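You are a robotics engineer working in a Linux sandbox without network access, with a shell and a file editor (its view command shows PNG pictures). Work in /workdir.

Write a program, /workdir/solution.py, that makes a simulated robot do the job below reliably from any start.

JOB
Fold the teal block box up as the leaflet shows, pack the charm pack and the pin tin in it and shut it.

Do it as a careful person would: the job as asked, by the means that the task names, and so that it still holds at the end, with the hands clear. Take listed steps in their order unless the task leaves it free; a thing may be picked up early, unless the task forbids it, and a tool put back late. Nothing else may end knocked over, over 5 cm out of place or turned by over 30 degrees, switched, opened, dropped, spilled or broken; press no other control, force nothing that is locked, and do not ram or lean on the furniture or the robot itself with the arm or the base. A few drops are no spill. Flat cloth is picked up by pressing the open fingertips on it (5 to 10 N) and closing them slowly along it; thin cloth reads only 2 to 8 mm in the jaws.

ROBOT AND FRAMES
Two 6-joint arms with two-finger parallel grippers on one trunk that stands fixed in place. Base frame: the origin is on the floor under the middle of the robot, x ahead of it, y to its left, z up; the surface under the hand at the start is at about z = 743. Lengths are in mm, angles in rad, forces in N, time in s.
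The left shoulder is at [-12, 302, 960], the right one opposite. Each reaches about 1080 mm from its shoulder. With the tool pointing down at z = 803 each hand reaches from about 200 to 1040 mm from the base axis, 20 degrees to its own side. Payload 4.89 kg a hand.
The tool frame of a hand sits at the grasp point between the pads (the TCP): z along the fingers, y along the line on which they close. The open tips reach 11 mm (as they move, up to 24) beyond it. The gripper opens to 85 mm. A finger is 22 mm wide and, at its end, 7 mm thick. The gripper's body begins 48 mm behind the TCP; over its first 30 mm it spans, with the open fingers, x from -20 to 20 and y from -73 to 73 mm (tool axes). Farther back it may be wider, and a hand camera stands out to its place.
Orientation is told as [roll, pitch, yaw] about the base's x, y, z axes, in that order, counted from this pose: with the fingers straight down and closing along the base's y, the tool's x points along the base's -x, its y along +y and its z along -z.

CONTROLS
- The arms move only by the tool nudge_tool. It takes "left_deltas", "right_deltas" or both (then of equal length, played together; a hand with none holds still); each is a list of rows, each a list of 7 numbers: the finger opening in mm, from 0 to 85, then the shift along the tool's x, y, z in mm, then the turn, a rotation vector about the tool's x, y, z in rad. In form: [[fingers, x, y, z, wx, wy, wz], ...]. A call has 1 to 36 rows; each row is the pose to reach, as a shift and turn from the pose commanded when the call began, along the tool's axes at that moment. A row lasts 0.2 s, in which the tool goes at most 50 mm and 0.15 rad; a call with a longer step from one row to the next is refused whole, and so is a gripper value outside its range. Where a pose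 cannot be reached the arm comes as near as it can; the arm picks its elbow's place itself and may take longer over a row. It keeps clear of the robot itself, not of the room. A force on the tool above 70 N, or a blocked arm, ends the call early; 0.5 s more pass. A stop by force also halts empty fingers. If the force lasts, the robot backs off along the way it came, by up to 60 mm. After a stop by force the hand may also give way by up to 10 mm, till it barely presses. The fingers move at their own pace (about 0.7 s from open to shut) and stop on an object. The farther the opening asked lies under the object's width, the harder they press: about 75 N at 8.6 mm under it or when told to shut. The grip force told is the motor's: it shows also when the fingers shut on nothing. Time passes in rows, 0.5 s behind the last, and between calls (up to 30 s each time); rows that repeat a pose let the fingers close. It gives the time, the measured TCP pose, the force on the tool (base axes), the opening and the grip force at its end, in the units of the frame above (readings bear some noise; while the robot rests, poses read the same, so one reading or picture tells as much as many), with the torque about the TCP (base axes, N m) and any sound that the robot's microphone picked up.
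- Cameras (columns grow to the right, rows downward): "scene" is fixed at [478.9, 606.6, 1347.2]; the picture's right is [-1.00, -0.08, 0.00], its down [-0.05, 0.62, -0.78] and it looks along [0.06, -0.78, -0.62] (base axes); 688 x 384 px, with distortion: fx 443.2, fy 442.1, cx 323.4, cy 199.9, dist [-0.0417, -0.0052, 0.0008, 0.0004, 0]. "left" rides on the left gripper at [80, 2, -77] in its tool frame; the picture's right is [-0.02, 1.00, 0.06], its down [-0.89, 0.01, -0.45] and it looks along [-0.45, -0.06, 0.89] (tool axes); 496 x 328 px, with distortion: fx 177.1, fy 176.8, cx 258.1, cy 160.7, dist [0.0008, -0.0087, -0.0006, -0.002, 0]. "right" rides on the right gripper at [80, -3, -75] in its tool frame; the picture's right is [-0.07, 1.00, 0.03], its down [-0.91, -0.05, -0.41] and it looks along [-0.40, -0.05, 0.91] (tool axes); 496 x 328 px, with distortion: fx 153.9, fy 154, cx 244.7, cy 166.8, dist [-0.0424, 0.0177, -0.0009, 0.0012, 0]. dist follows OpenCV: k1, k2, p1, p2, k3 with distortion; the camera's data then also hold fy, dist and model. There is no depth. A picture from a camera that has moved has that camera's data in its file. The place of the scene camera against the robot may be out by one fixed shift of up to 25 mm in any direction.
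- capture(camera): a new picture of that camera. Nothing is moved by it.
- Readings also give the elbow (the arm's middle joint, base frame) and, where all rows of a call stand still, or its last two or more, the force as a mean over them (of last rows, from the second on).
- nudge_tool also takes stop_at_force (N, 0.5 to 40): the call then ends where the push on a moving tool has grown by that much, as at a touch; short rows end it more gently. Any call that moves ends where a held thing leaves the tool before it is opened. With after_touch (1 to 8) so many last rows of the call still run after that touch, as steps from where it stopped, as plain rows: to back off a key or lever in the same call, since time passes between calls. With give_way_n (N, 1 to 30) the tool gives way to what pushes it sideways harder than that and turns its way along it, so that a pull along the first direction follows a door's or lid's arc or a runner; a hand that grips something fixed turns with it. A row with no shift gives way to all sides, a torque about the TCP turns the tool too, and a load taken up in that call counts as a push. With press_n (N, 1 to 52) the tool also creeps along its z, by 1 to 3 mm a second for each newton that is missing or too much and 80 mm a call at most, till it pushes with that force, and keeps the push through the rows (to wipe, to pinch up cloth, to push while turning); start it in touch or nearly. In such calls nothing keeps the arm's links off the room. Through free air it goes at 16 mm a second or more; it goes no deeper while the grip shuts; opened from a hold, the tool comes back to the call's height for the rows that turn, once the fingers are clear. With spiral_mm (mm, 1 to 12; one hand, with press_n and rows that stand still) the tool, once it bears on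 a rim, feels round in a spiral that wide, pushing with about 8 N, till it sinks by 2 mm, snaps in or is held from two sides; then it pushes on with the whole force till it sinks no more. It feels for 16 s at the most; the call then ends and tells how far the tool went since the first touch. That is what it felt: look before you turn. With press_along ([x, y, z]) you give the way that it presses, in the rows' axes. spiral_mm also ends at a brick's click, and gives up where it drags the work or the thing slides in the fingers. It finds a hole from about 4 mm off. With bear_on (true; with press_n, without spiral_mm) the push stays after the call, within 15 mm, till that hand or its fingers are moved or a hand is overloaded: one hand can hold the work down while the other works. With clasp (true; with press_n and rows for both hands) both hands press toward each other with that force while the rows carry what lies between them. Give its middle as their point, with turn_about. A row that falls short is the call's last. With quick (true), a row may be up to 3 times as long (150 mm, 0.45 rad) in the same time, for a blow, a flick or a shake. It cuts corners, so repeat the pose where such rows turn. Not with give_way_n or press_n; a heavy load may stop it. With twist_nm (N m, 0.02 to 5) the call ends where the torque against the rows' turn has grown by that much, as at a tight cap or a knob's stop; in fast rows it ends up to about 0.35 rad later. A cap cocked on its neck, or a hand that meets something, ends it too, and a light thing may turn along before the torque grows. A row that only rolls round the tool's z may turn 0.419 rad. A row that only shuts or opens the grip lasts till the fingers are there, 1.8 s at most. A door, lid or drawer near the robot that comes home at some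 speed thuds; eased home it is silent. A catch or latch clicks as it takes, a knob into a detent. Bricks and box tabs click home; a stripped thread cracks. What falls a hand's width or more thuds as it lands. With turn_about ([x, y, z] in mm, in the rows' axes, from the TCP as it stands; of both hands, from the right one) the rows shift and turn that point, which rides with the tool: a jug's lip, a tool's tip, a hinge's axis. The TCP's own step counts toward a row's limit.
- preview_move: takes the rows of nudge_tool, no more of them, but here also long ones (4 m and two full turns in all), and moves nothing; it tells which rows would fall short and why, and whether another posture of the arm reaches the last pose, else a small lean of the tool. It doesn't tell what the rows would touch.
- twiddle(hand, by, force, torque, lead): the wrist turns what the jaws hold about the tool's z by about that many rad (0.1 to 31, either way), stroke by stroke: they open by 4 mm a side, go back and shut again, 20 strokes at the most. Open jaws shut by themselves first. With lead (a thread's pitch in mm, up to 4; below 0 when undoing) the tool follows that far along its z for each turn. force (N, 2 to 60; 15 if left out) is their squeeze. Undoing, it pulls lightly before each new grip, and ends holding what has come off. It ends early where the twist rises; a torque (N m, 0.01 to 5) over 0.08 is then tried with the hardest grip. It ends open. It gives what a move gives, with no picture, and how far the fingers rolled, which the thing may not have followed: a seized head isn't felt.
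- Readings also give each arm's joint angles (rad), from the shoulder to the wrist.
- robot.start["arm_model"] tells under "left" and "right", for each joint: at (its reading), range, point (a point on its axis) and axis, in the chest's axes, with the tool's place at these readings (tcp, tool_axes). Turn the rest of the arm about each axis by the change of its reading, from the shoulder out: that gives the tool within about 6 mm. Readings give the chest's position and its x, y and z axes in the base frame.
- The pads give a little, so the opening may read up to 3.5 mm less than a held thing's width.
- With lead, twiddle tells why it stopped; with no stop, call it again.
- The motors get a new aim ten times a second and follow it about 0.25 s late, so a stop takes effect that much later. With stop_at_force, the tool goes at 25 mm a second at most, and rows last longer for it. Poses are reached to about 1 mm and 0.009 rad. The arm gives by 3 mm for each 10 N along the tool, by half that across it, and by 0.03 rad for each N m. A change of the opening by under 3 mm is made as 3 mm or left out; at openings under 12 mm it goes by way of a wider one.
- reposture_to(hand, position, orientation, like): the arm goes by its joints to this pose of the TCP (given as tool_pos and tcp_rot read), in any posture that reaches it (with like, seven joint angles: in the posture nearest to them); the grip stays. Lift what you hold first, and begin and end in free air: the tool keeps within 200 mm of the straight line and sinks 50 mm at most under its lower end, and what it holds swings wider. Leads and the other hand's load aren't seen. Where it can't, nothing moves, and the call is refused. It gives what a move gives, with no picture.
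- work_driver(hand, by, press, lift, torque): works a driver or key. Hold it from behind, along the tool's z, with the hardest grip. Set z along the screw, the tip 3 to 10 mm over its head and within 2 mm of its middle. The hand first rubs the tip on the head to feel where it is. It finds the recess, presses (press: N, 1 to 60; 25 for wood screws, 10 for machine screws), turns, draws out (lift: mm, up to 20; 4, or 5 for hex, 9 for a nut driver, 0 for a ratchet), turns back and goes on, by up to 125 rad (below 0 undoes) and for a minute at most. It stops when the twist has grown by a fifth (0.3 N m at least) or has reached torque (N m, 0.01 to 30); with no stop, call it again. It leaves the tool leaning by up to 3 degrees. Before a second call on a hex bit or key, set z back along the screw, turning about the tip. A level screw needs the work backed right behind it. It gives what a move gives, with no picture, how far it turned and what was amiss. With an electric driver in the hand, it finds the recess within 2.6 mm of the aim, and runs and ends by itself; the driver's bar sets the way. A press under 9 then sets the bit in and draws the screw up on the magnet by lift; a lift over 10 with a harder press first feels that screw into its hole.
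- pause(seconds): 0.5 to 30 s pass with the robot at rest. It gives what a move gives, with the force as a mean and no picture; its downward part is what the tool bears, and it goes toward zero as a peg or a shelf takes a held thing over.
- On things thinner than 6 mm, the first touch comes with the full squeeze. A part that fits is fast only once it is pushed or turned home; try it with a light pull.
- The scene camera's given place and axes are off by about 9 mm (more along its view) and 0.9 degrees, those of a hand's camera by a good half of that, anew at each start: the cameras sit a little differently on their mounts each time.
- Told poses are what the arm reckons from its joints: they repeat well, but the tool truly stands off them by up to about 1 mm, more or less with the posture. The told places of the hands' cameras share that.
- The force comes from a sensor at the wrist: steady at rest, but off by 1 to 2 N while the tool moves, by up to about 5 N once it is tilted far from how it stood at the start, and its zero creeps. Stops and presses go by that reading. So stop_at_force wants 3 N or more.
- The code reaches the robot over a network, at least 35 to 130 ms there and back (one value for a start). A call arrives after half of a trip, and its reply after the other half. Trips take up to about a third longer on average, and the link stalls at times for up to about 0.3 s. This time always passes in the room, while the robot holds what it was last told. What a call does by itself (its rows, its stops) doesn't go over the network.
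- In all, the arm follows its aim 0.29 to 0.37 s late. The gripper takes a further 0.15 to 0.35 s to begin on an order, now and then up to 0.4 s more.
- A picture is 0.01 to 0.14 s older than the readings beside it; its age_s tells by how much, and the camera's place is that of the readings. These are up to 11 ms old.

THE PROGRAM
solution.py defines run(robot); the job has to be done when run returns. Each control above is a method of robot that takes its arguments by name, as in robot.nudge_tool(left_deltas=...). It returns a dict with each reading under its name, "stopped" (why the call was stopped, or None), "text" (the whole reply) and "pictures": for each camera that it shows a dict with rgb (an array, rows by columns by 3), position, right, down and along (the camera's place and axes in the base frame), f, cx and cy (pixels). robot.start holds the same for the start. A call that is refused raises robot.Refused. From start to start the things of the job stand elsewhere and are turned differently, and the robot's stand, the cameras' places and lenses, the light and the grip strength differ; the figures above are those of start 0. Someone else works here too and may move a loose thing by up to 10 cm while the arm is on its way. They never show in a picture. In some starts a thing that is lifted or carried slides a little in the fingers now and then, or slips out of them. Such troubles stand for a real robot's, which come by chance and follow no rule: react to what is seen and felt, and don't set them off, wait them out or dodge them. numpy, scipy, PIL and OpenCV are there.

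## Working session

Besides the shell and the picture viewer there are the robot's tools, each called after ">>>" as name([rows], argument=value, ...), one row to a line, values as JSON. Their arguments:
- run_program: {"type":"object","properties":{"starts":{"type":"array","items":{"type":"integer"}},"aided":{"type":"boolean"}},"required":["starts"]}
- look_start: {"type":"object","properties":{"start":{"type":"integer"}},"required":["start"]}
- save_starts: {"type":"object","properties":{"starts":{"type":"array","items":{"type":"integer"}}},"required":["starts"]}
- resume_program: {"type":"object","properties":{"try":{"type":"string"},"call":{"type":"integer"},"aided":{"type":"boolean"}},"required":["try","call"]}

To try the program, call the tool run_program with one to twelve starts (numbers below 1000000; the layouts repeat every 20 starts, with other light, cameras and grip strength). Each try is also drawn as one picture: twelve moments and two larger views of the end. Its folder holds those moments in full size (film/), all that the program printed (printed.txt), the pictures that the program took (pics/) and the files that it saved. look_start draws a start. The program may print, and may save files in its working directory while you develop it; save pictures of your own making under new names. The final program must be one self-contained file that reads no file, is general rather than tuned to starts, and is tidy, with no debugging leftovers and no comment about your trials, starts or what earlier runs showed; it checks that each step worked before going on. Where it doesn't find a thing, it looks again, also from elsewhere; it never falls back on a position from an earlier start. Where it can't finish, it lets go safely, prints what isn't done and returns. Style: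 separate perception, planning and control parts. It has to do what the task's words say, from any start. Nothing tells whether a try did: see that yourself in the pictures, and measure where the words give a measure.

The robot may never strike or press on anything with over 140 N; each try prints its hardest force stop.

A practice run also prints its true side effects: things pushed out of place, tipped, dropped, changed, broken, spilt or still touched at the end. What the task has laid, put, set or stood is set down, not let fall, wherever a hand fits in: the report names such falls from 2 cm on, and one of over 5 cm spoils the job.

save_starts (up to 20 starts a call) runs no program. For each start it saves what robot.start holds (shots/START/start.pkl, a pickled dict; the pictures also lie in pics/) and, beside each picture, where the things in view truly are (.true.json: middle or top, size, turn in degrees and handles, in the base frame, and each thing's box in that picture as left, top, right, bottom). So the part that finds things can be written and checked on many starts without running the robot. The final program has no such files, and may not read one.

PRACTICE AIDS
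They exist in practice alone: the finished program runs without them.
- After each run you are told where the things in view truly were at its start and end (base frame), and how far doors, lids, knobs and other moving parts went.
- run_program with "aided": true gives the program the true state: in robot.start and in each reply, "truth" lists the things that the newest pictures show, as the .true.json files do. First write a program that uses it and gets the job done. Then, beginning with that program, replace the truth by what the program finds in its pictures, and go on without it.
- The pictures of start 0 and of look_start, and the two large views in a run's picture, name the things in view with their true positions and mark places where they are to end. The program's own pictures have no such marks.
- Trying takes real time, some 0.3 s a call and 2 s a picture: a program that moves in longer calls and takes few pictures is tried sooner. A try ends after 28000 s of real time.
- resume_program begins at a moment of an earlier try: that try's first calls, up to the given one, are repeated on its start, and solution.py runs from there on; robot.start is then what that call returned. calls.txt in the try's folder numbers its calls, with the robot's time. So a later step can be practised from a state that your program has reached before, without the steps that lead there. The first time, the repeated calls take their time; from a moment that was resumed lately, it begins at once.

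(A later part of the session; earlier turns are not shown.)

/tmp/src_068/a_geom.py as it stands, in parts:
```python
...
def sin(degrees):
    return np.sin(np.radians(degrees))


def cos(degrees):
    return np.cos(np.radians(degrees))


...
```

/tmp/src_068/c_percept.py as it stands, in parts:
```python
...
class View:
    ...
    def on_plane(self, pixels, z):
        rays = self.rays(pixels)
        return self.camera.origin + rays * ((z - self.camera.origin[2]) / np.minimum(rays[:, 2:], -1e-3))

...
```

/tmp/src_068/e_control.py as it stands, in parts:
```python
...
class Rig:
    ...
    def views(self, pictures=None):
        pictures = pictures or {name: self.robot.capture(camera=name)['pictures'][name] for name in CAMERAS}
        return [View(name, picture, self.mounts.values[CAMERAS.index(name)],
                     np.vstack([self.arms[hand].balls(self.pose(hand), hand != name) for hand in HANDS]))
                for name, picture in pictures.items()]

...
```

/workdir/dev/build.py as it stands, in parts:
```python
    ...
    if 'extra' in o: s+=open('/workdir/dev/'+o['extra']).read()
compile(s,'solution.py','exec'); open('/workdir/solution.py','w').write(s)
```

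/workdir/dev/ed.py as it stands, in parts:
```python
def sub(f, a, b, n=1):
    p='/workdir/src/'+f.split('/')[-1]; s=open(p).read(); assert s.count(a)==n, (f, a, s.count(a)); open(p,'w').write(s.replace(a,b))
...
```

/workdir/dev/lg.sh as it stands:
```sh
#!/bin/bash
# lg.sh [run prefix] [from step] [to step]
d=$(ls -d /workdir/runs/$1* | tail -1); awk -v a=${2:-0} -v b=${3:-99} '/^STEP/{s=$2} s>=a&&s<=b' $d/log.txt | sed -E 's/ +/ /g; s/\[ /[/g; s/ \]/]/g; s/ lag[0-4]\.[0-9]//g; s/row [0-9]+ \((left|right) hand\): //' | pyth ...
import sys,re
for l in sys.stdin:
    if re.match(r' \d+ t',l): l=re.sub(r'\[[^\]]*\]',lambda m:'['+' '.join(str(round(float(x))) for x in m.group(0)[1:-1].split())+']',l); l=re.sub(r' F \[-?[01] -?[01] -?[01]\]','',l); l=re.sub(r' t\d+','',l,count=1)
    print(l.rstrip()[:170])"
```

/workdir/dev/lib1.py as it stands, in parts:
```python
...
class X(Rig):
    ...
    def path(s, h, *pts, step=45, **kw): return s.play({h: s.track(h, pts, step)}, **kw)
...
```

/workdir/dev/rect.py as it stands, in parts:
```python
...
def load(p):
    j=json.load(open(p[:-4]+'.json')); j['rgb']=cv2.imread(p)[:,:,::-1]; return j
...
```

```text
truly, at the end (base frame, mm): teal block box middle [405.0, -71.0, 749.0], turned 6.0 degrees; teal block box wall top middle [414.0, -154.0, 802.0], turned to 94.1 degrees (shut 90.0, open 0.0); teal block box front wall middle [414.0, -158.0, 776.0], turned to 89.5 degrees (shut 90.0, open 0.0); teal block box back wall middle [395.0, 16.0, 776.0], turned to 87.8 degrees (shut 90.0, open 0.0); teal block box left front ear middle [362.0, -160.0, 776.0], turned to 89.6 degrees (shut 90.0, open 0.0); teal block box inner wall middle [414.0, -150.0, 775.0], turned to 85.1 degrees (shut 90.0, open 0.0); teal block box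 left back ear middle [344.0, 6.0, 776.0], turned to 89.5 degrees (shut 90.0, open 0.0); teal block box lid flap middle [413.0, -146.0, 773.0], turned to 85.2 degrees (shut 90.0, open 0.0); teal block box lid middle [404.0, -64.0, 799.0], turned to 94.5 degrees (shut 90.0, open 0.0); purple-edged project board middle [419.0, -105.0, 743.0], turned -87.0 degrees; teal block box left side middle [324.0, -80.0, 776.0], turned to 89.8 degrees (shut 90.0, open 0.0); teal block box left lid wing middle [330.0, -75.0, 778.0], turned to 96.3 degrees (shut 90.0, open 0.0); teal block box right side middle [486.0, -62.0, 776.0], turned to 89.7 degrees (shut 90.0, open 0.0); block box leaflet middle [751.0, -106.0, 871.0], turned -86.0 degrees
truly, parts that move: teal block box right back ear turns from 90 (shut) to 0 (open) degrees: 0 at the start, -78.9 to 170.8 on the way, 90 at the end; teal block box right side turns from 90 (shut) to 0 (open) degrees: -0 at the start, -0 to 161.8 on the way, 89.7 at the end; teal block box right lid wing turns from 90 (shut) to 0 (open) degrees: 0 at the start, 0 to 172 on the way, 96.5 at the end; teal block box inner wall turns from 90 (shut) to 0 (open) degrees: 0 at the start, 0 to 108.5 on the way, 85.1 at the end; teal block box wall top turns from 90 (shut) to 0 (open) degrees: -0 at the start, -0 to 95 on the way, 94.1 at the end; teal block box back wall turns from 90 (shut) to 0 (open) degrees: -0 at the start, -0.5 to 90.5 on the way, 87.8 at the end; teal block box front wall turns from 90 (shut) to 0 (open) degrees: -0 at the start, -0 to 90.5 on the way, 89.5 at the end; teal block box right front ear turns from 90 (shut) to 0 (open) degrees: -0 at the start, -78.9 to 167.6 on the way, 89.6 at the end
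ALL DONE
t=554 calls=391 real=898

start 415: the program ran to its end; ended at 580 s after 378 calls; force stops 0; side effects: none; picture: runs/068_start415/film.png
truly, at the start (base frame, mm): teal block box middle [511.0, 192.0, 743.0], turned 2.0 degrees; charm pack middle [510.0, -233.0, 751.0], turned 3.0 degrees; teal block box inside top [511.0, 194.0, 744.0], turned 2.0 degrees; pin tin middle [701.0, -90.0, 753.0], turned -110.0 degrees; teal block box right back ear middle [614.0, 309.0, 743.0], turned to 0.0 degrees (shut 90.0, open 0.0); teal block box back wall middle [506.0, 305.0, 743.0], turned to -0.0 degrees (shut 90.0, open 0.0); teal block box right side middle [619.0, 197.0, 743.0], turned to -0.0 degrees (shut 90.0, open 0.0); teal block box right lid wing middle [599.0, 421.0, 743.0], turned to 0.0 degrees (shut 90.0, open 0.0); teal block box lid middle [502.0, 413.0, 743.0], turned to -0.0 degrees (shut 90.0, open 0.0); purple-edged project board middle [556.0, 120.0, 737.0], turned -78.0 degrees; teal block box left back ear middle [398.0, 300.0, 743.0], turned to 0.0 degrees (shut 90.0, open 0.0); teal block box right front ear middle [623.0, 84.0, 743.0], turned to -0.0 degrees (shut 90.0, open 0.0); teal block box left side middle [403.0, 188.0, 743.0], turned to -0.0 degrees (shut 90.0, open 0.0); teal block box left lid wing middle [404.0, 413.0, 743.0], turned to 0.0 degrees (shut 90.0, open 0.0); teal block box front wall middle [515.0, 79.0, 743.0], turned to -0.0 degrees (shut 90.0, open 0.0); teal block box lid flap middle [497.0, 517.0, 743.0], turned to -0.0 degrees (shut 90.0, open 0.0)
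truly, at the end (base frame, mm): teal block box wall top middle [513.0, 87.0, 796.0], turned to 93.1 degrees (shut 90.0, open 0.0); teal block box front wall middle [513.0, 83.0, 770.0], turned to 89.5 degrees (shut 90.0, open 0.0); teal block box inner wall middle [513.0, 90.0, 769.0], turned to 86.1 degrees (shut 90.0, open 0.0); teal block box lid flap middle [512.0, 95.0, 768.0], turned to 85.6 degrees (shut 90.0, open 0.0); teal block box back wall middle [504.0, 258.0, 770.0], turned to 87.8 degrees (shut 90.0, open 0.0); teal block box lid middle [508.0, 177.0, 793.0], turned to 94.2 degrees (shut 90.0, open 0.0); purple-edged project board middle [558.0, 121.0, 737.0], turned -78.0 degrees; teal block box left lid wing middle [434.0, 170.0, 773.0], turned to 96.6 degrees (shut 90.0, open 0.0); teal block box right side middle [590.0, 174.0, 770.0], turned to 89.9 degrees (shut 90.0, open 0.0); teal block box left side middle [427.0, 166.0, 770.0], turned to 89.9 degrees (shut 90.0, open 0.0); block box leaflet middle [877.0, 111.0, 865.0], turned -84.0 degrees
truly, parts that move: teal block box right back ear turns from 90 (shut) to 0 (open) degrees: 0 at the start, -78.9 to 167.3 on the way, 89.5 at the end; teal block box back wall turns from 90 (shut) to 0 (open) degrees: -0 at the start, -0.8 to 90.5 on the way, 87.8 at the end; teal block box right side turns from 90 (shut) to 0 (open) degrees: -0 at the start, -0 to 161.9 on the way, 89.9 at the end; teal block box right lid wing turns from 90 (shut) to 0 (open) degrees: 0 at the start, 0 to 172 on the way, 96.7 at the end; teal block box lid turns from 90 (shut) to 0 (open) degrees: -0 at the start, -0.3 to 94.6 on the way, 94.2 at the end; teal block box left back ear turns from 90 (shut) to 0 (open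) degrees: 0 at the start, -78.8 to 167.8 on the way, 90.1 at the end; teal block box right front ear turns from 90 (shut) to 0 (open) degrees: -0 at the start, -78.9 to 166.9 on the way, 89.6 at the end; teal block box left side turns from 90 (shut) to 0 (open) degrees: -0 at the start, -0 to 162.1 on the way, 89.9 at the end
ALL DONE
t=579 calls=378 real=940

start 416: the program ran to its end; ended at 563 s after 369 calls; force stops 0; side effects: none; picture: runs/068_start416/film.png
truly, at the start (base frame, mm): teal block box middle [721.0, 154.0, 760.0], turned 53.0 degrees; charm pack middle [833.0, -107.0, 769.0], turned -121.0 degrees; teal block box inside top [720.0, 155.0, 762.0], turned 53.0 degrees; pin tin middle [889.0, -146.0, 771.0], turned 176.0 degrees; teal block box left lid wing middle [483.0, 212.0, 760.0], turned to 0.0 degrees (shut 90.0, open 0.0); teal block box lid middle [545.0, 288.0, 760.0], turned to 0.0 degrees (shut 90.0, open 0.0); teal block box lid flap middle [462.0, 350.0, 760.0], turned to 0.0 degrees (shut 90.0, open 0.0); teal block box left back ear middle [566.0, 136.0, 760.0], turned to 0.0 degrees (shut 90.0, open 0.0); teal block box back wall middle [631.0, 223.0, 760.0], turned to -0.0 degrees (shut 90.0, open 0.0); teal block box right lid wing middle [601.0, 368.0, 760.0], turned to 0.0 degrees (shut 90.0, open 0.0); teal block box right back ear middle [697.0, 308.0, 760.0], turned to 0.0 degrees (shut 90.0, open 0.0); teal block box left front ear middle [745.0, 0.0, 760.0], turned to -0.0 degrees (shut 90.0, open 0.0); teal block box left side middle [656.0, 68.0, 760.0], turned to -0.0 degrees (shut 90.0, open 0.0); purple-edged project board middle [715.0, 153.0, 754.0], turned -53.0 degrees;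 teal block box right side middle [786.0, 240.0, 760.0], turned to -0.0 degrees (shut 90.0, open 0.0)
truly, at the end (base frame, mm): teal block box inside top [740.0, 154.0, 762.0], turned 48.0 degrees; teal block box wall top middle [803.0, 97.0, 813.0], turned to 91.7 degrees (shut 90.0, open 0.0); teal block box back wall middle [676.0, 211.0, 787.0], turned to 89.4 degrees (shut 90.0, open 0.0); teal block box front wall middle [806.0, 95.0, 787.0], turned to 89.5 degrees (shut 90.0, open 0.0); teal block box inner wall middle [800.0, 100.0, 787.0], turned to 87.6 degrees (shut 90.0, open 0.0); teal block box lid flap middle [797.0, 102.0, 785.0], turned to 87.2 degrees (shut 90.0, open 0.0); teal block box left back ear middle [644.0, 169.0, 787.0], turned to 89.6 degrees (shut 90.0, open 0.0); teal block box lid middle [737.0, 156.0, 810.0], turned to 92.9 degrees (shut 90.0, open 0.0); teal block box left lid wing middle [689.0, 99.0, 789.0], turned to 97.1 degrees (shut 90.0, open 0.0); teal block box left side middle [686.0, 92.0, 787.0], turned to 89.5 degrees (shut 90.0, open 0.0); teal block box right side middle [795.0, 214.0, 787.0], turned to 89.5 degrees (shut 90.0, open 0.0); purple-edged project board middle [718.0, 153.0, 754.0], turned -53.0 degrees; block box leaflet middle [977.0, 363.0, 882.0], turned -57.0 degrees
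truly, parts that move: teal block box left lid wing turns from 90 (shut) to 0 (open) degrees: 0 at the start, 0 to 172 on the way, 97.1 at the end; teal block box lid turns from 90 (shut) to 0 (open) degrees: 0 at the start, -1.7 to 92.9 on the way, 92.9 at the end; teal block box lid flap turns from 90 (shut) to 0 (open) degrees: 0 at the start, 0 to 108.2 on the way, 87.2 at the end; teal block box left back ear turns from 90 (shut) to 0 (open) degrees: 0 at the start, -78.8 to 167.8 on the way, 89.6 at the end; teal block box back wall turns from 90 (shut) to 0 (open) degrees: -0 at the start, -2.2 to 90.5 on the way, 89.4 at the end; teal block box right lid wing turns from 90 (shut) to 0 (open) degrees: 0 at the start, 0 to 172 on the way, 96.9 at the end; teal block box right back ear turns from 90 (shut) to 0 (open) degrees: 0 at the start, -78.9 to 168 on the way, 90 at the end; teal block box left front ear turns from 90 (shut) to 0 (open) degrees: -0 at the start, -78.8 to 167.2 on the way, 89.6 at the end
ALL DONE
t=563 calls=369 real=868

start 419: the program ran to its end; ended at 539 s after 363 calls; force stops 0; side effects: none; picture: runs/068_start419/film.png
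truly, at the start (base frame, mm): teal block box middle [723.0, 76.0, 749.0], turned -3.0 degrees; charm pack middle [799.0, -296.0, 757.0], turned 170.0 degrees; teal block box inside top [724.0, 78.0, 751.0], turned -3.0 degrees; pin tin middle [763.0, -180.0, 760.0], turned 139.0 degrees; teal block box back wall middle [729.0, 189.0, 749.0], turned to -0.0 degrees (shut 90.0, open 0.0); teal block box left back ear middle [621.0, 194.0, 749.0], turned to 0.0 degrees (shut 90.0, open 0.0); teal block box lid middle [735.0, 297.0, 749.0], turned to 0.0 degrees (shut 90.0, open 0.0); teal block box left lid wing middle [637.0, 306.0, 749.0], turned to 0.0 degrees (shut 90.0, open 0.0); teal block box right back ear middle [837.0, 183.0, 749.0], turned to 0.0 degrees (shut 90.0, open 0.0); purple-edged project board middle [720.0, 81.0, 743.0], turned -84.0 degrees; teal block box right lid wing middle [832.0, 296.0, 749.0], turned to 0.0 degrees (shut 90.0, open 0.0); teal block box left side middle [615.0, 82.0, 749.0], turned to -0.0 degrees (shut 90.0, open 0.0); teal block box lid flap middle [740.0, 401.0, 749.0], turned to 0.0 degrees (shut 90.0, open 0.0); teal block box right side middle [832.0, 71.0, 749.0], turned to -0.0 degrees (shut 90.0, open 0.0); teal block box front wall middle [718.0, -37.0, 749.0], turned to -0.0 degrees (shut 90.0, open 0.0); teal block box left front ear middle [610.0, -31.0, 749.0], turned to -0.0 degrees (shut 90.0, open 0.0)
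truly, at the end (base frame, mm): teal block box wall top middle [717.0, -17.0, 803.0], turned to 88.7 degrees (shut 90.0, open 0.0); teal block box front wall middle [717.0, -20.0, 776.0], turned to 89.5 degrees (shut 90.0, open 0.0); teal block box left back ear middle [675.0, 153.0, 776.0], turned to 89.6 degrees (shut 90.0, open 0.0); teal block box inner wall middle [717.0, -13.0, 776.0], turned to 90.5 degrees (shut 90.0, open 0.0); teal block box back wall middle [727.0, 154.0, 776.0], turned to 87.8 degrees (shut 90.0, open 0.0); teal block box lid flap middle [717.0, -9.0, 774.0], turned to 85.3 degrees (shut 90.0, open 0.0); teal block box lid middle [722.0, 74.0, 799.0], turned to 94.5 degrees (shut 90.0, open 0.0); teal block box left lid wing middle [647.0, 75.0, 779.0], turned to 95.8 degrees (shut 90.0, open 0.0); teal block box left side middle [640.0, 71.0, 776.0], turned to 89.7 degrees (shut 90.0, open 0.0); teal block box right side middle [803.0, 62.0, 776.0], turned to 89.7 degrees (shut 90.0, open 0.0); purple-edged project board middle [721.0, 80.0, 743.0], turned -84.0 degrees; block box leaflet middle [1095.0, 14.0, 872.0], turned -85.0 degrees
truly, parts that move: teal block box back wall turns from 90 (shut) to 0 (open) degrees: -0 at the start, -0.8 to 90.5 on the way, 87.8 at the end; teal block box left back ear turns from 90 (shut) to 0 (open) degrees: 0 at the start, -78.9 to 167.6 on the way, 89.6 at the end; teal block box lid turns from 90 (shut) to 0 (open) degrees: 0 at the start, -1.5 to 94.6 on the way, 94.5 at the end; teal block box left lid wing turns from 90 (shut) to 0 (open) degrees: 0 at the start, 0 to 172 on the way, 95.8 at the end; teal block box right back ear turns from 90 (shut) to 0 (open) degrees: 0 at the start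, -78.9 to 167.4 on the way, 90.4 at the end; teal block box right lid wing turns from 90 (shut) to 0 (open) degrees: 0 at the start, 0 to 172 on the way, 95.8 at the end; teal block box left side turns from 90 (shut) to 0 (open) degrees: -0 at the start, -0 to 161.9 on the way, 89.7 at the end; teal block box lid flap turns from 90 (shut) to 0 (open) degrees: 0 at the start, 0 to 108.4 on the way, 85.3 at the end
ALL DONE
t=539 calls=363 real=886
```

```bash
cd /workdir; bash dev/lg.sh 068_start307 12 12 | cut -c1-150 | head -24; echo; bash dev/lg.sh 068_start317 12 13 | grep -E "ITEM|STEP|FAIL" | cut -c1-120; for d in runs/068*; do echo -n "$d: "; grep STEP $d/log.txt | awk '{printf "%s ", $NF-p; p=$NF}'; echo -n " minmatch "; grep match $d/log.txt | awk '{print $2}' | sort -n | head -1; done; ls dev; ls runs/068_start412 runs/068_start412/film | head -30
```

```text
STEP 12 pack the first of the two items call 282
 283 r4 [-1 175 94] lag25.9
 284 l10 [33 166 215] r10 [-76 -146 216]
 ITEM charm pack [-216.4 -310.3 0.] err [-4.8 0.5] -1.0
 288 l25 [-33 336 236] r25 [-7 -354 97] w85.0/85 g0
 ITEM pin tin [-16.2 -348.1 0.] err [-1.3 -3.] -8.0
 292 l2 [-33 336 236] r2 [-20 -347 97] w85.0/85 g0
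 ITEM pin tin [-15.4 -347.5 0.] err [-1.3 -2.] -8.0
 296 r4 [-18 -347 47] F [-2 -2 0] w85.0/85 g0
 297 r13 [-19 -347 6] lag8.8 F [-2 -1 1] w85.0/85 g0 FELT
 298 r2 [-19 -347 18] F [-2 -2 -1] w85.0/85 g0
 299 r1 [-15 -348 12] F [-2 -2 0] w59.2/59 g0
 300 r1 [-14 -348 11] F [-1 -2 0] w56.3/56 g0
 301 r1 [-14 -348 10] F [-2 -2 0] w53.3/53 g0
 302 r1 [-14 -348 11] F [-2 -2 0] w50.4/50 g0
 303 r1 [-13 -348 10] F [-2 -2 -1] w47.2/47 g0
 304 r1 [-13 -349 10] F [-2 -2 0] w44.5/44 g0
 305 r1 [-13 -348 10] F [-2 -2 -1] w41.2/41 g0
 306 r1 [-13 -349 9] F [-1 -2 -1] w37.3/38 g0
 307 r1 [-12 -349 9] F [-1 -2 -1] w34.4/35 g0
 308 r7 [-12 -349 87] w34.4/35 g0
FAILED the pin tin is not in the fingers
 309 l2 [-33 335 246]
 310 r2 [-13 -349 110] F [-2 -2 -1] w34.4/35 g0

STEP 12 pack the first of the two items call 325
 ITEM pin tin [119.1 -308.5 0.] err [-2.5 3.3] -26.0
 ITEM charm pack [-118.1 -282.6 0.] err [1. -1.2] -3.0
 ITEM charm pack [0.2 34.9 3.] err [-0.7 0.3] -1.0
STEP 13 pack the second item call 356
 ITEM pin tin [122.3 -309.7 0.] err [1.5 4.8] -26.0
 ITEM pin tin [1.5 -33.6 3.] err [-1.1 5.4] 36.0
runs/068_start307: 0 16 24 25 17 9 16 17 49 41 24 26 18 60 27  minmatch 0.74
runs/068_start317: 0 16 25 37 17 17 16 17 42 42 38 49 9 31 26  minmatch 0.77
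runs/068_start400: 0 16 25 27 17 17 16 17 40 41 24 27 18 31 26  minmatch 0.70
runs/068_start403: 0 16 25 25 17 9 16 16 51 39 25 25 9 33 26  minmatch 0.80
runs/068_start406: 0 16 23 25 17 17 16 17 49 41 24 25 17 26 25  minmatch 0.78
runs/068_start407: 0 16 24 26 17 9 16 17 50 42 24 26 16 31 28  minmatch 0.77
runs/068_start408: 0 16 25 24 16 16 16 17 47 43 24 25 17 27 28  minmatch 0.82
runs/068_start410: 0 16 25 25 17 9 16 17 48 41 26 26 17 30 28  minmatch 0.80
runs/068_start412: 0 16 24 38 16 17 16 17 41 41 26 39 16 29 28  minmatch 0.74
runs/068_start415: 0 16 33 26 17 17 16 17 41 41 26 26 11 31 29  minmatch 0.77
runs/068_start416: 0 16 22 25 17 9 16 17 55 42 24 27 17 28 26  minmatch 0.71
runs/068_start419: 0 16 25 25 17 17 16 17 44 42 24 29 9 28 26  minmatch 0.70
build.py
cache_0.pkl
cache_1.pkl
cache_10.pkl
cache_100.pkl
cache_101.pkl
cache_102.pkl
cache_103.pkl
cache_104.pkl
cache_105.pkl
cache_106.pkl
cache_107.pkl
cache_108.pkl
cache_109.pkl
cache_11.pkl
cache_110.pkl
cache_111.pkl
cache_112.pkl
cache_113.pkl
cache_114.pkl
cache_115.pkl
cache_116.pkl
cache_117.pkl
cache_118.pkl
cache_119.pkl
cache_12.pkl
cache_13.pkl
cache_14.pkl
cache_15.pkl
cache_16.pkl
cache_17.pkl
cache_18.pkl
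cache_19.pkl
cache_2.pkl
cache_3.pkl
cache_4.pkl
cache_5.pkl
cache_6.pkl
cache_7.pkl
cache_8.pkl
cache_9.pkl
dbg.py
e1.py
e10.py
e11.py
e12.py
e13.py
e14.py
e15.py
e16.py
e17.py
e18.py
e19.py
e2.py
e20.py
e21.py
e22.py
e23.py
e24.py
e25.py
e26.py
e3.py
e4.py
e5.py
e6.py
e7.py
e8.py
e9.py
ed.py
env.py
itemset.py
itemtest.py
lg.sh
lib0.py
lib1.py
m1.png
m2.png
m3.png
m4.png
montage.py
outline.py
plan_all.sh
rect.py
reobs.py
roll.sh
sum.sh
t1.py
t10.py
t11.py
t12.py
t2.py
t3.py
t4.py
t5.py
t6.py
t7.py
t8.py
t9.py
tab.py
truth.py
vis0.py
x1.py
x_roll.py
x_slow.py
zoom.py
runs/068_start412:
calls.txt
film
film.png
log.txt
pics
printed.txt
solution.py
states.pkl

runs/068_start412/film:
00_0s.png
01_30s.png
02_74s.png
03_115s.png
04_169s.png
05_237s.png
06_328s.png
07_370s.png
08_419s.png
09_467s.png
10_507s.png
11_554s.png
```

```bash
cd /workdir && bash dev/lg.sh 068_start307 12 12 | cut -c1-150 | sed -n 25,50p; cat > /tmp/leaf.py <<'EOF'
import glob,json,pickle,numpy as np,cv2,sys
exec(open('/workdir/src/a_geom.py').read())
out=[]
for d in sys.argv[1:]:
    s=pickle.load(open(d+'/states.pkl','rb')); L=None
    for T in s['true'].values():
        if 'block box leaflet' in T: L=T['block box leaflet']; break
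    if L is None: continue
    if not out: print(L)
    best=None
    for j in glob.glob(d+'/pics/*.json'):
        if 'true' in j: continue
        c=json.load(open(j))
        if not out and best is None: print(c)
        break
    break
EOF
python3 /tmp/leaf.py runs/068_start412; ls runs/068_start412/pics | head -5; cat dev/rect.py | head -30
```

```text
 311 l25 [32 165 216] r25 [-73 -146 217]
 ITEM pin tin [6.2 -259.3 0.] err [4.7 1.] -9.0
 315 l26 [6 -258 95] F [0 -1 2] w85.0/85 g0 r26 [-204 -260 236]
 ITEM pin tin [3.4 -252.8 0.] err [-2.3 2.5] -9.0
 319 l4 [3 -252 45] F [1 0 2] w85.0/85 g0
 320 l13 [3 -252 2] lag7.5 F [1 0 3] w85.0/85 g0 FELT
 321 l2 [3 -252 16] w85.0/85 g0
 322 l1 [3 -254 8] w59.2/59 g0
 323 l1 [3 -254 7] w56.3/56 g0
 324 l1 [3 -254 7] w53.3/53 g0
 325 l1 [3 -254 6] w50.4/50 g0
 326 l1 [3 -254 6] w48.8/47 g18
 327 l4 [3 -254 6] w48.8/47 g37
 328 l1 [3 -254 6] w48.8/44 g20
 329 l4 [3 -254 6] w48.8/44 g20
 330 l7 [4 -254 84] w48.8/44 g20
 331 l9 [0 33 88] w48.8/44 g20
 match 0.93 cpu 0.2
 OBS 334 err [0.2 0.4 -0.1] 0.1 wt 87/93 iw 92/86 llw 104/97 lbe 92/88 rlw 100/97
 335 l6 [0 32 28] w48.8/44 g20
 336 l11 [0 32 9] lag11.4 F [0 -1 2] w48.8/44 g20 FELT
 337 l1 [0 32 12] F [0 0 2] w62.5/62 g0
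 338 l4 [0 32 109] w62.5/62 g0
 match 0.93 cpu 0.2
 OBS 341 err [0.2 0.5 -0.1] 0.1 wt 87/93 iw 92/86 llw 106/97 lbe 92/88 rlw 100/97
 ITEM pin tin [-0.1 34.4 3.] err [-3.3 2.7] -4.0
{'name': 'block box leaflet', 'centre': [751.0, -106.0, 871.0], 'size': [420.0, 193.0, 265.0], 'yaw': -86.0, 'tilt': 0, 'foot_top_z': [739.0, 1004.0]}
{'position': [188.2, 223.5, 1085.4], 'right': [0.3014, 0.9527, -0.0405], 'down': [0.8924, -0.2668, 0.3641], 'along': [0.336, -0.1459, -0.9305], 'f': 152.5, 'cx': 246.9, 'cy': 162.7, 'fy': 152.7, 'dist': [-0.0246, 0.0134, 0.0011, -0.0014, 0], 'model': 'radial', 'age_s': 0.043}
000_left.json
000_left.png
000_right.json
000_right.png
000_scene.json
import sys,json,glob,pickle
exec(''.join(open(f).read() for f in sorted(glob.glob('/workdir/src/*.py'))))
def load(p):
    j=json.load(open(p[:-4]+'.json')); j['rgb']=cv2.imread(p)[:,:,::-1]; return j
d=pickle.load(open('/workdir/runs/037_start2/states.pkl','rb')); st=d['states'][2]; box=Box(st['box']); m=st['mounts'][0]
out=[]
for p in ('024_left','025_right'):
    n=p.split('_')[1]; v=View(n,load(f'/workdir/runs/037_start2/pics/{p}.png'),m[CAMERAS.index(n)],np.zeros((1,4)))
    us=np.arange(-90,90,.2); vs=np.arange(-65,-100,-.2); P=np.stack(np.meshgrid(us,vs,[3]),-1)[:,:,0]
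    px=np.float32(v.project(box.frame()(P))); im=cv2.remap(v.rgb,px,None,cv2.INTER_CUBIC)
    for k in (-70,-80,-90): im[int((-65-k)*5),:20]=255
    out.append(im)
cv2.imwrite('/tmp/z.png',(255*(np.vstack(out).clip(0,255)/255)**.65)[:,:,::-1])
```

```bash
cd /workdir && cat > /tmp/leaf.py <<'EOF'
import glob,json,pickle,numpy as np,cv2,sys
out=[]
for d in sys.argv[1:]:
    s=pickle.load(open(d+'/states.pkl','rb')); L=None
    for T in s['true'].values():
        if 'block box leaflet' in T: L=T['block box leaflet']; break
    if L is None: continue
    a=np.radians(L['yaw']); ex=np.array([np.cos(a),np.sin(a),0]); ey=np.array([-np.sin(a),np.cos(a),0]); c0=np.array(L['centre'])
    U,V=np.meshgrid(np.linspace(-225,225,450),np.linspace(1.05,-1.05,320))
    P=c0+U[...,None]*ex+V[...,None]*(ey*L['size'][1]/2+np.array([0,0,L['size'][2]/2]))
    best=(0,)
    for j in glob.glob(d+'/pics/*.json'):
        if 'true' in j: continue
        c=json.load(open(j)); R=np.array([c['right'],c['down'],c['along']]); K=np.array([[c['f'],0,c['cx']],[0,c['fy'],c['cy']],[0,0,1]])
        Q=(P[[0,0,-1,-1],[0,-1,-1,0]]-c['position'])@R.T
        if (Q[:,2]<30).any(): continue
        px=(Q/Q[:,2:])@K.T; W,H=(688,384) if 'scene' in j else (496,328)
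        if px[:,0].min()<-10 or px[:,1].min()<-10 or px[:,0].max()>W+10 or px[:,1].max()>H+10: continue
        ar=cv2.contourArea(np.float32(px[:,:2]))
        if ar>best[0]: best=(ar,j,c,R,K)
    if not best[0]: continue
    ar,j,c,R,K=best; Q=(P.reshape(-1,3)-c['position'])@R.T
    px=cv2.projectPoints(Q,np.zeros(3),np.zeros(3),K,np.array(c['dist'],float))[0].reshape(320,450,2).astype(np.float32)
    im=cv2.remap(cv2.imread(j[:-5]+'.png'),px,None,cv2.INTER_CUBIC); cv2.putText(im,d[-3:],(2,16),0,.6,(0,0,255),2); out.append((ar,im))
out=[im for _,im in sorted(out,key=lambda o:-o[0])[:9]]
cv2.imwrite('/tmp/leaf.png',np.vstack([np.hstack(out[i:i+3]) for i in (0,3,6)]))
EOF
python3 /tmp/leaf.py runs/068* runs/061*
```

```text
(no output)
```

View /tmp/leaf.png

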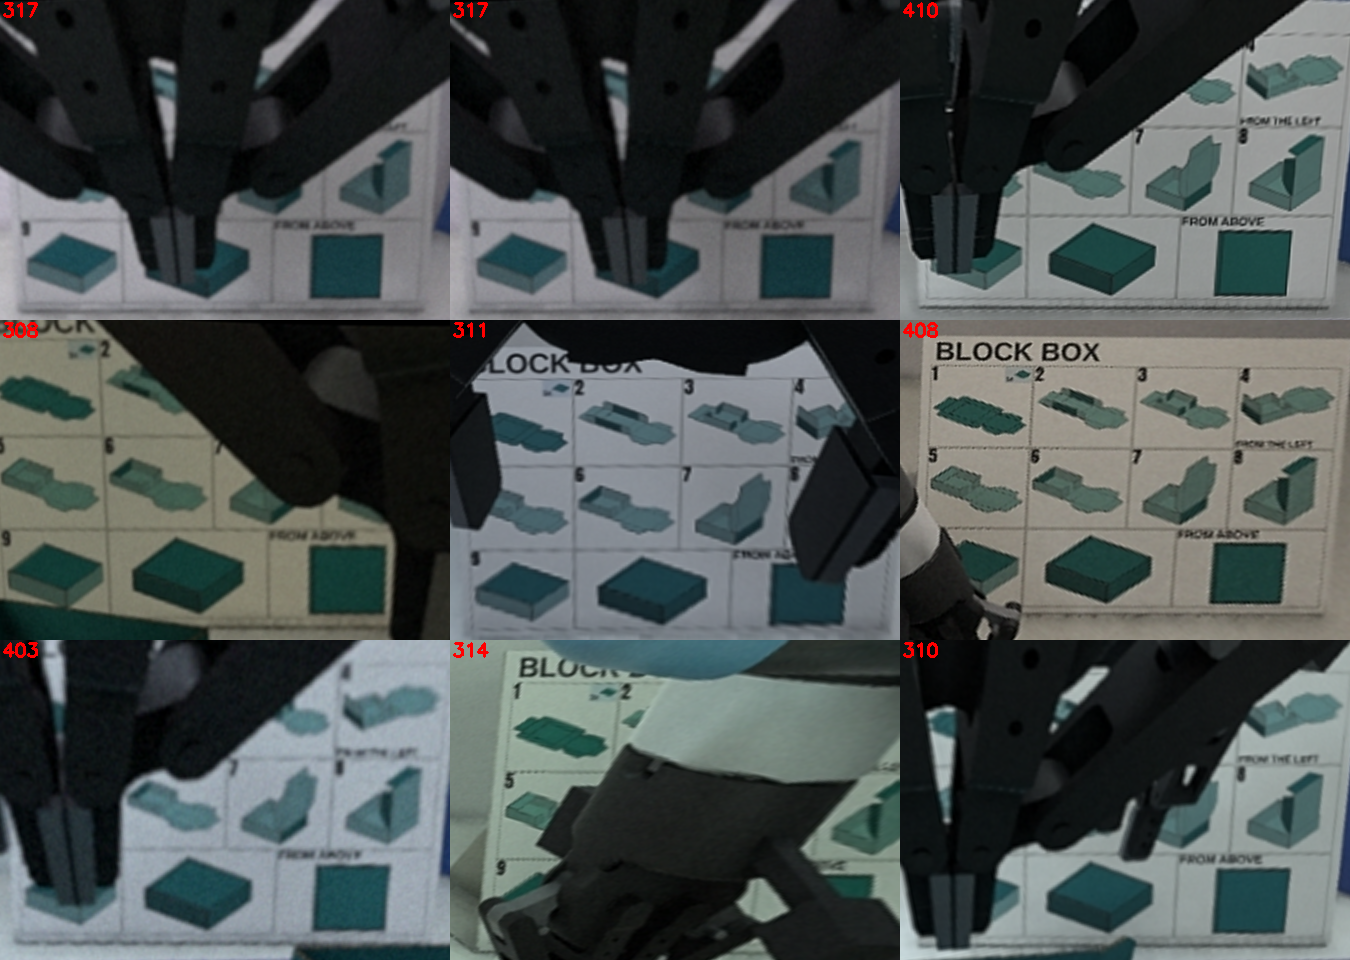

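```bash
cd /workdir; python3 dev/build.py final; python3 -m pyflakes solution.py 2>&1 | head; awk 'length>120{print FILENAME": "FNR": "length}' solution.py; cat > /tmp/unused.py <<'EOF'
import ast,re,collections
src=open('/workdir/solution.py').read(); t=ast.parse(src)
words=collections.Counter(re.findall(r'[A-Za-z_]\w*',re.sub(r'""".*?"""|#.*?\n','',src,flags=re.S)))
names=set()
for n in ast.walk(t):
    if isinstance(n,(ast.FunctionDef,ast.ClassDef)): names.add(n.name)
    if isinstance(n,ast.Name) and isinstance(n.ctx,ast.Store): names.add(n.id)
    if isinstance(n,ast.Attribute) and isinstance(n.ctx,ast.Store): names.add(n.attr)
    if isinstance(n,ast.alias): names.add(n.asname or n.name)
print('once:',[n for n in names if words[n]<2])
for f in ast.walk(t):
    if isinstance(f,ast.FunctionDef):
        st={n.id for n in ast.walk(f) if isinstance(n,ast.Name) and isinstance(n.ctx,ast.Store)}|{a.arg for a in f.args.args}
        ld={n.id for n in ast.walk(f) if isinstance(n,ast.Name) and isinstance(n.ctx,ast.Load)}
        u=st-ld-{'_','self','cls'}
        if u: print(f.name,f.lineno,u)
EOF
python3 /tmp/unused.py; grep -n -i -E "start [0-9]|trial|run [0-9]|truth|debug|open\(|pickle|print\(" solution.py; sed -n 1,40p solution.py; cat src/e_control.py
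```

```text
python3.13: No module named pyflakes
once: ['__call__', 'run', 'on_plane']
lever 664 {'pin'}
1428:            if self.is_gripping(hand, 12) and self.is_held_open(hand, 2.5):
1436:    def is_held_open(self, hand, by=1.0):
1798:        if not self.rig.is_held_open(hand):
1882:            print(f'Could not {name}: {reason}.')
1883:            print('Not done: ' + '; '.join(name for name, _ in steps[index:]) + '.')
1885:    print('The box is folded, packed and shut.')
"""Folds the teal block box, packs the charm pack and the pin tin into it and shuts it.

One hand pins the card to the board while the other folds. Card springs back by about half,
so panels that must stand by themselves are creased far beyond a right angle; the lid's flap is
left springy, because its friction is what keeps the lid shut.

Parts: geometry, models of the box and the arms, perception, planning, control, the job.
Lengths are in mm, forces in N, and angles in degrees except those of the arm's joints.
"""
import re
from collections import namedtuple
from contextlib import suppress
from functools import cached_property, partial
from itertools import product

import cv2
import numpy as np
from scipy.linalg import block_diag
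from scipy.spatial.distance import cdist
from scipy.spatial.transform import Rotation

HANDS = ('left', 'right')
CAMERAS = HANDS + ('scene',)
OTHER = {'left': 'right', 'right': 'left'}


class StepFailed(Exception):
    """A step of the job could not be done."""


# ---------------------------------------------------------------------------------- geometry

UP = np.array([0.0, 0.0, 1.0])


def sin(degrees):
    return np.sin(np.radians(degrees))


def cos(degrees):
# ---------------------------------------------------------------------------------- control

class Rig:
    """Moves the arms, and reads their senses and the cameras."""

    ROWS, ROW_STEP, ROW_TURN = 36, 45.0, 0.14
    GIVE = 0.3    # mm for each newton from the side

    def __init__(self, robot):
        self.robot, self.reply = robot, robot.start
        self.arms = {hand: Arm(robot.start, hand) for hand in HANDS}
        self.aims = {hand: self.pose(hand) for hand in HANDS}
        self.mounts = TOLD_MOUNTS
        self.sounds = ''
        self.laden = set()

    def pose(self, hand):
        return read_pose(self.reply, hand)

    def force(self, hand):
        return vec(self.reply[hand + '_force'])

    def views(self, pictures=None):
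        pictures = pictures or {name: self.robot.capture(camera=name)['pictures'][name] for name in CAMERAS}
        return [View(name, picture, self.mounts.values[CAMERAS.index(name)],
                     np.vstack([self.arms[hand].balls(self.pose(hand), hand != name) for hand in HANDS]))
                for name, picture in pictures.items()]

    def resync(self, hand):
        """Takes the measured pose for the commanded one, as after a stop or once a hand is free."""
        self.aims[hand] = self.pose(hand)._replace(width=self.aims[hand].width)

    def row(self, hand, pose):
        start = self.aims[hand]
        shift = (pose.origin - start.origin) @ start.axes
        return vec(round(pose.width, 2), shift, turn_between(start.axes, pose.axes)).tolist()

    def nudge(self, tracks, **options):
        rows = {hand + '_deltas': [self.row(hand, pose) for pose in track] for hand, track in tracks.items()}
        try:
            self.reply = self.robot.nudge_tool(**rows, **options)
        except self.robot.Refused as refusal:
            raise StepFailed(f'a move was refused: {refusal}')
        self.sounds += self.reply.get('heard') or ''
        for hand, track in tracks.items():
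            self.aims[hand] = track[-1]
            if self.reply['stopped']:
                self.resync(hand)
        return self.reply['stopped']

    def play(self, tracks, **options):
        """Plays tracks of equal length, a pose to a row. Gives why they were stopped, or None.

        A lost load is also reported where card ceases to lean on open fingers, or where a grip slackens
        for a moment; the tracks then go on.
        """
        false_alarms = 0
        while all(tracks.values()):
            stopped = self.nudge({hand: track[:self.ROWS] for hand, track in tracks.items()}, **options)
            lost = re.search(r'row (\d+).*left the tool', stopped or '')
            if lost and false_alarms < 4 and all(map(self.is_held_open, self.laden & set(tracks))):
                tracks = self.lines({hand: track[int(lost[1]) - 1:] for hand, track in tracks.items()}, self.ROW_STEP)
                false_alarms += 1
            elif stopped:
                return stopped
            else:
                tracks = {hand: track[self.ROWS:] for hand, track in tracks.items()}
        return None

    def lines(self, paths, step):
        """Tracks of straight lines through paths of equal length, at most step to a row."""
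        tracks = {hand: [self.aims[hand]] for hand in paths}
        for goals in zip(*paths.values()):
            starts = [track[-1] for track in tracks.values()]
            count = 1 + int(max(max(np.linalg.norm(goal.origin - start.origin) / step,
                                    np.linalg.norm(turn_between(start.axes, goal.axes)) / self.ROW_TURN)
                                for start, goal in zip(starts, goals)))
            for track, start, goal in zip(tracks.values(), starts, goals):
                track += [blend(start, goal, (row + 1) / count) for row in range(count)]
        return {hand: track[1:] for hand, track in tracks.items()}

    def move_hands(self, paths, step=ROW_STEP):
        stopped = self.play(self.lines(paths, step))
        if stopped:
            raise StepFailed(stopped)

    def check_arrival(self, hands):
        if any(np.linalg.norm(self.pose(hand).origin - self.aims[hand].origin) > 12 for hand in hands):
            for hand in hands:
                self.resync(hand)
            raise StepFailed('an arm does not get where it should')

    def move(self, hand, poses, step=40.0):
        self.move_hands({hand: poses}, step)

    def feel(self, hand, poses, force, step=5.0):
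        """Moves slowly till the push on the hand has grown by force. Gives whether it has."""
        return bool(self.play(self.lines({hand: poses}, step), stop_at_force=force))

    def press_down(self, hand, force, shift=0.0, **options):
        down = (-UP @ self.aims[hand].axes).tolist()
        self.play({hand: [shifted(self.aims[hand], shift)] * 4}, press_n=force, press_along=down, **options)
        self.resync(hand)

    def bear_down(self, hand, force):
        """Presses straight down and stays so. Gives the force that the hand has taken up."""
        free = self.force(hand)
        self.press_down(hand, force, bear_on=True)
        self.press_down(hand, force, (self.force(hand) - free) * (self.GIVE, self.GIVE, 0), bear_on=True)
        return (self.force(hand) - free)[2]

    def rise(self, hand, by):
        self.move(hand, [shifted(self.aims[hand], UP * by)] * 2)
        self.resync(hand)

    def relax(self, hand):
        """Ceases to strain against whatever holds a hand back."""
        self.move(hand, [self.pose(hand)._replace(width=self.aims[hand].width)] * 2, step=4)

    def set_width(self, hand, width):
        self.laden.discard(hand)
        self.play({hand: [self.aims[hand]._replace(width=width)]})
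        if self.is_gripping(hand):
            self.play({hand: [self.aims[hand]] * 4})    # the grip force settles only while rows are played
        if self.is_gripping(hand):
            self.laden.add(hand)

    def grip_lightly(self, hand, size):
        """Shuts the fingers in small steps till they press on a thing of about this size."""
        for width in np.arange(size + 7, size - 18, -3.05):
            self.set_width(hand, width)
            if self.is_gripping(hand, 12) and self.is_held_open(hand, 2.5):
                break

    def set_down(self, hand, depth):
        """Lowers what a hand holds till it touches, and lets go of it."""
        self.feel(hand, [shifted(self.aims[hand], -UP * depth)], 4, step=3)
        self.set_width(hand, min(OPEN, self.pose(hand).width + 13))

    def is_held_open(self, hand, by=1.0):
        return self.pose(hand).width > self.aims[hand].width + by

    def is_gripping(self, hand, force=4):
        return self.reply[hand + '_grip_force'] > force and self.reply[hand + '_width'] > 1.5
```

```bash
cd /workdir && grep -n "on_plane" -A7 src/c_percept.py; grep -n "views(" src/*.py dev/reobs.py dev/itemset.py dev/itemtest.py | cut -c1-140; grep -n "def lever" -A3 src/d_plan.py | head -8
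```

```text
61:    def on_plane(self, pixels, z):
62-        rays = self.rays(pixels)
63-        return self.camera.origin + rays * ((z - self.camera.origin[2]) / np.minimum(rays[:, 2:], -1e-3))
64-
65-    def sample(self, image, pixels):
66-        """An image's values at an array of pixels, and zero outside it."""
67-        pixels = np.float32(np.clip(pixels, -99, 9999))
68-        grid = pixels.reshape(len(pixels), -1, 2)
src/e_control.py:23:    def views(self, pictures=None):
src/f_job.py:45:        views = self.rig.views()
src/f_job.py:55:            views += self.rig.views()
src/f_job.py:82:        views = self.rig.views()
src/f_job.py:103:                self.look_for(kind, self.rig.views(), board.origin, BOARD_REACH)
src/f_job.py:341:        seen = self.look_for(item.kind, self.rig.views(), item.foot, 140)
dev/reobs.py:12:    return mkviews(arms,rep,pics,m),box,m,(a[1] if len(a)>1 else ())
49:    def lever(self, pin):
50-        """How far the line of the stroke's hardest push passes from a pin."""
51-        return 0.0
52-
--
83:    def lever(self, pin):
84-        return abs((pin - self.hinge) @ self.sideways)
85-
```

```bash
cd /workdir && python3 - <<'EOF'
import sys; sys.path.insert(0,'dev')
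from ed import *
sub('c_percept.py',"""    def on_plane(self, pixels, z):
        rays = self.rays(pixels)
        return self.camera.origin + rays * ((z - self.camera.origin[2]) / np.minimum(rays[:, 2:], -1e-3))

""","")
sub('e_control.py',"""    def views(self, pictures=None):
        pictures = pictures or {name""","""    def views(self):
        pictures = {name""")
EOF
python3 dev/build.py final; python3 /tmp/unused.py; grep -n "rays" src/*.py
```

```text
once: ['run', '__call__']
lever 660 {'pin'}
src/c_percept.py:42:    def rays(self, pixels):
src/c_percept.py:50:        hit = (self.rays(np.c_[columns.ravel(), rows.ravel()]) @ offsets.T > reach).any(1)
```

```bash
cd /workdir && rm -rf /tmp/src_069 && cp -r src /tmp/src_069 && cp solution.py /tmp/solution_069.py && tail -5 solution.py
```

```text
        if reason:
            print(f'Could not {name}: {reason}.')
            print('Not done: ' + '; '.join(name for name, _ in steps[index:]) + '.')
            return
    print('The box is folded, packed and shut.')
```

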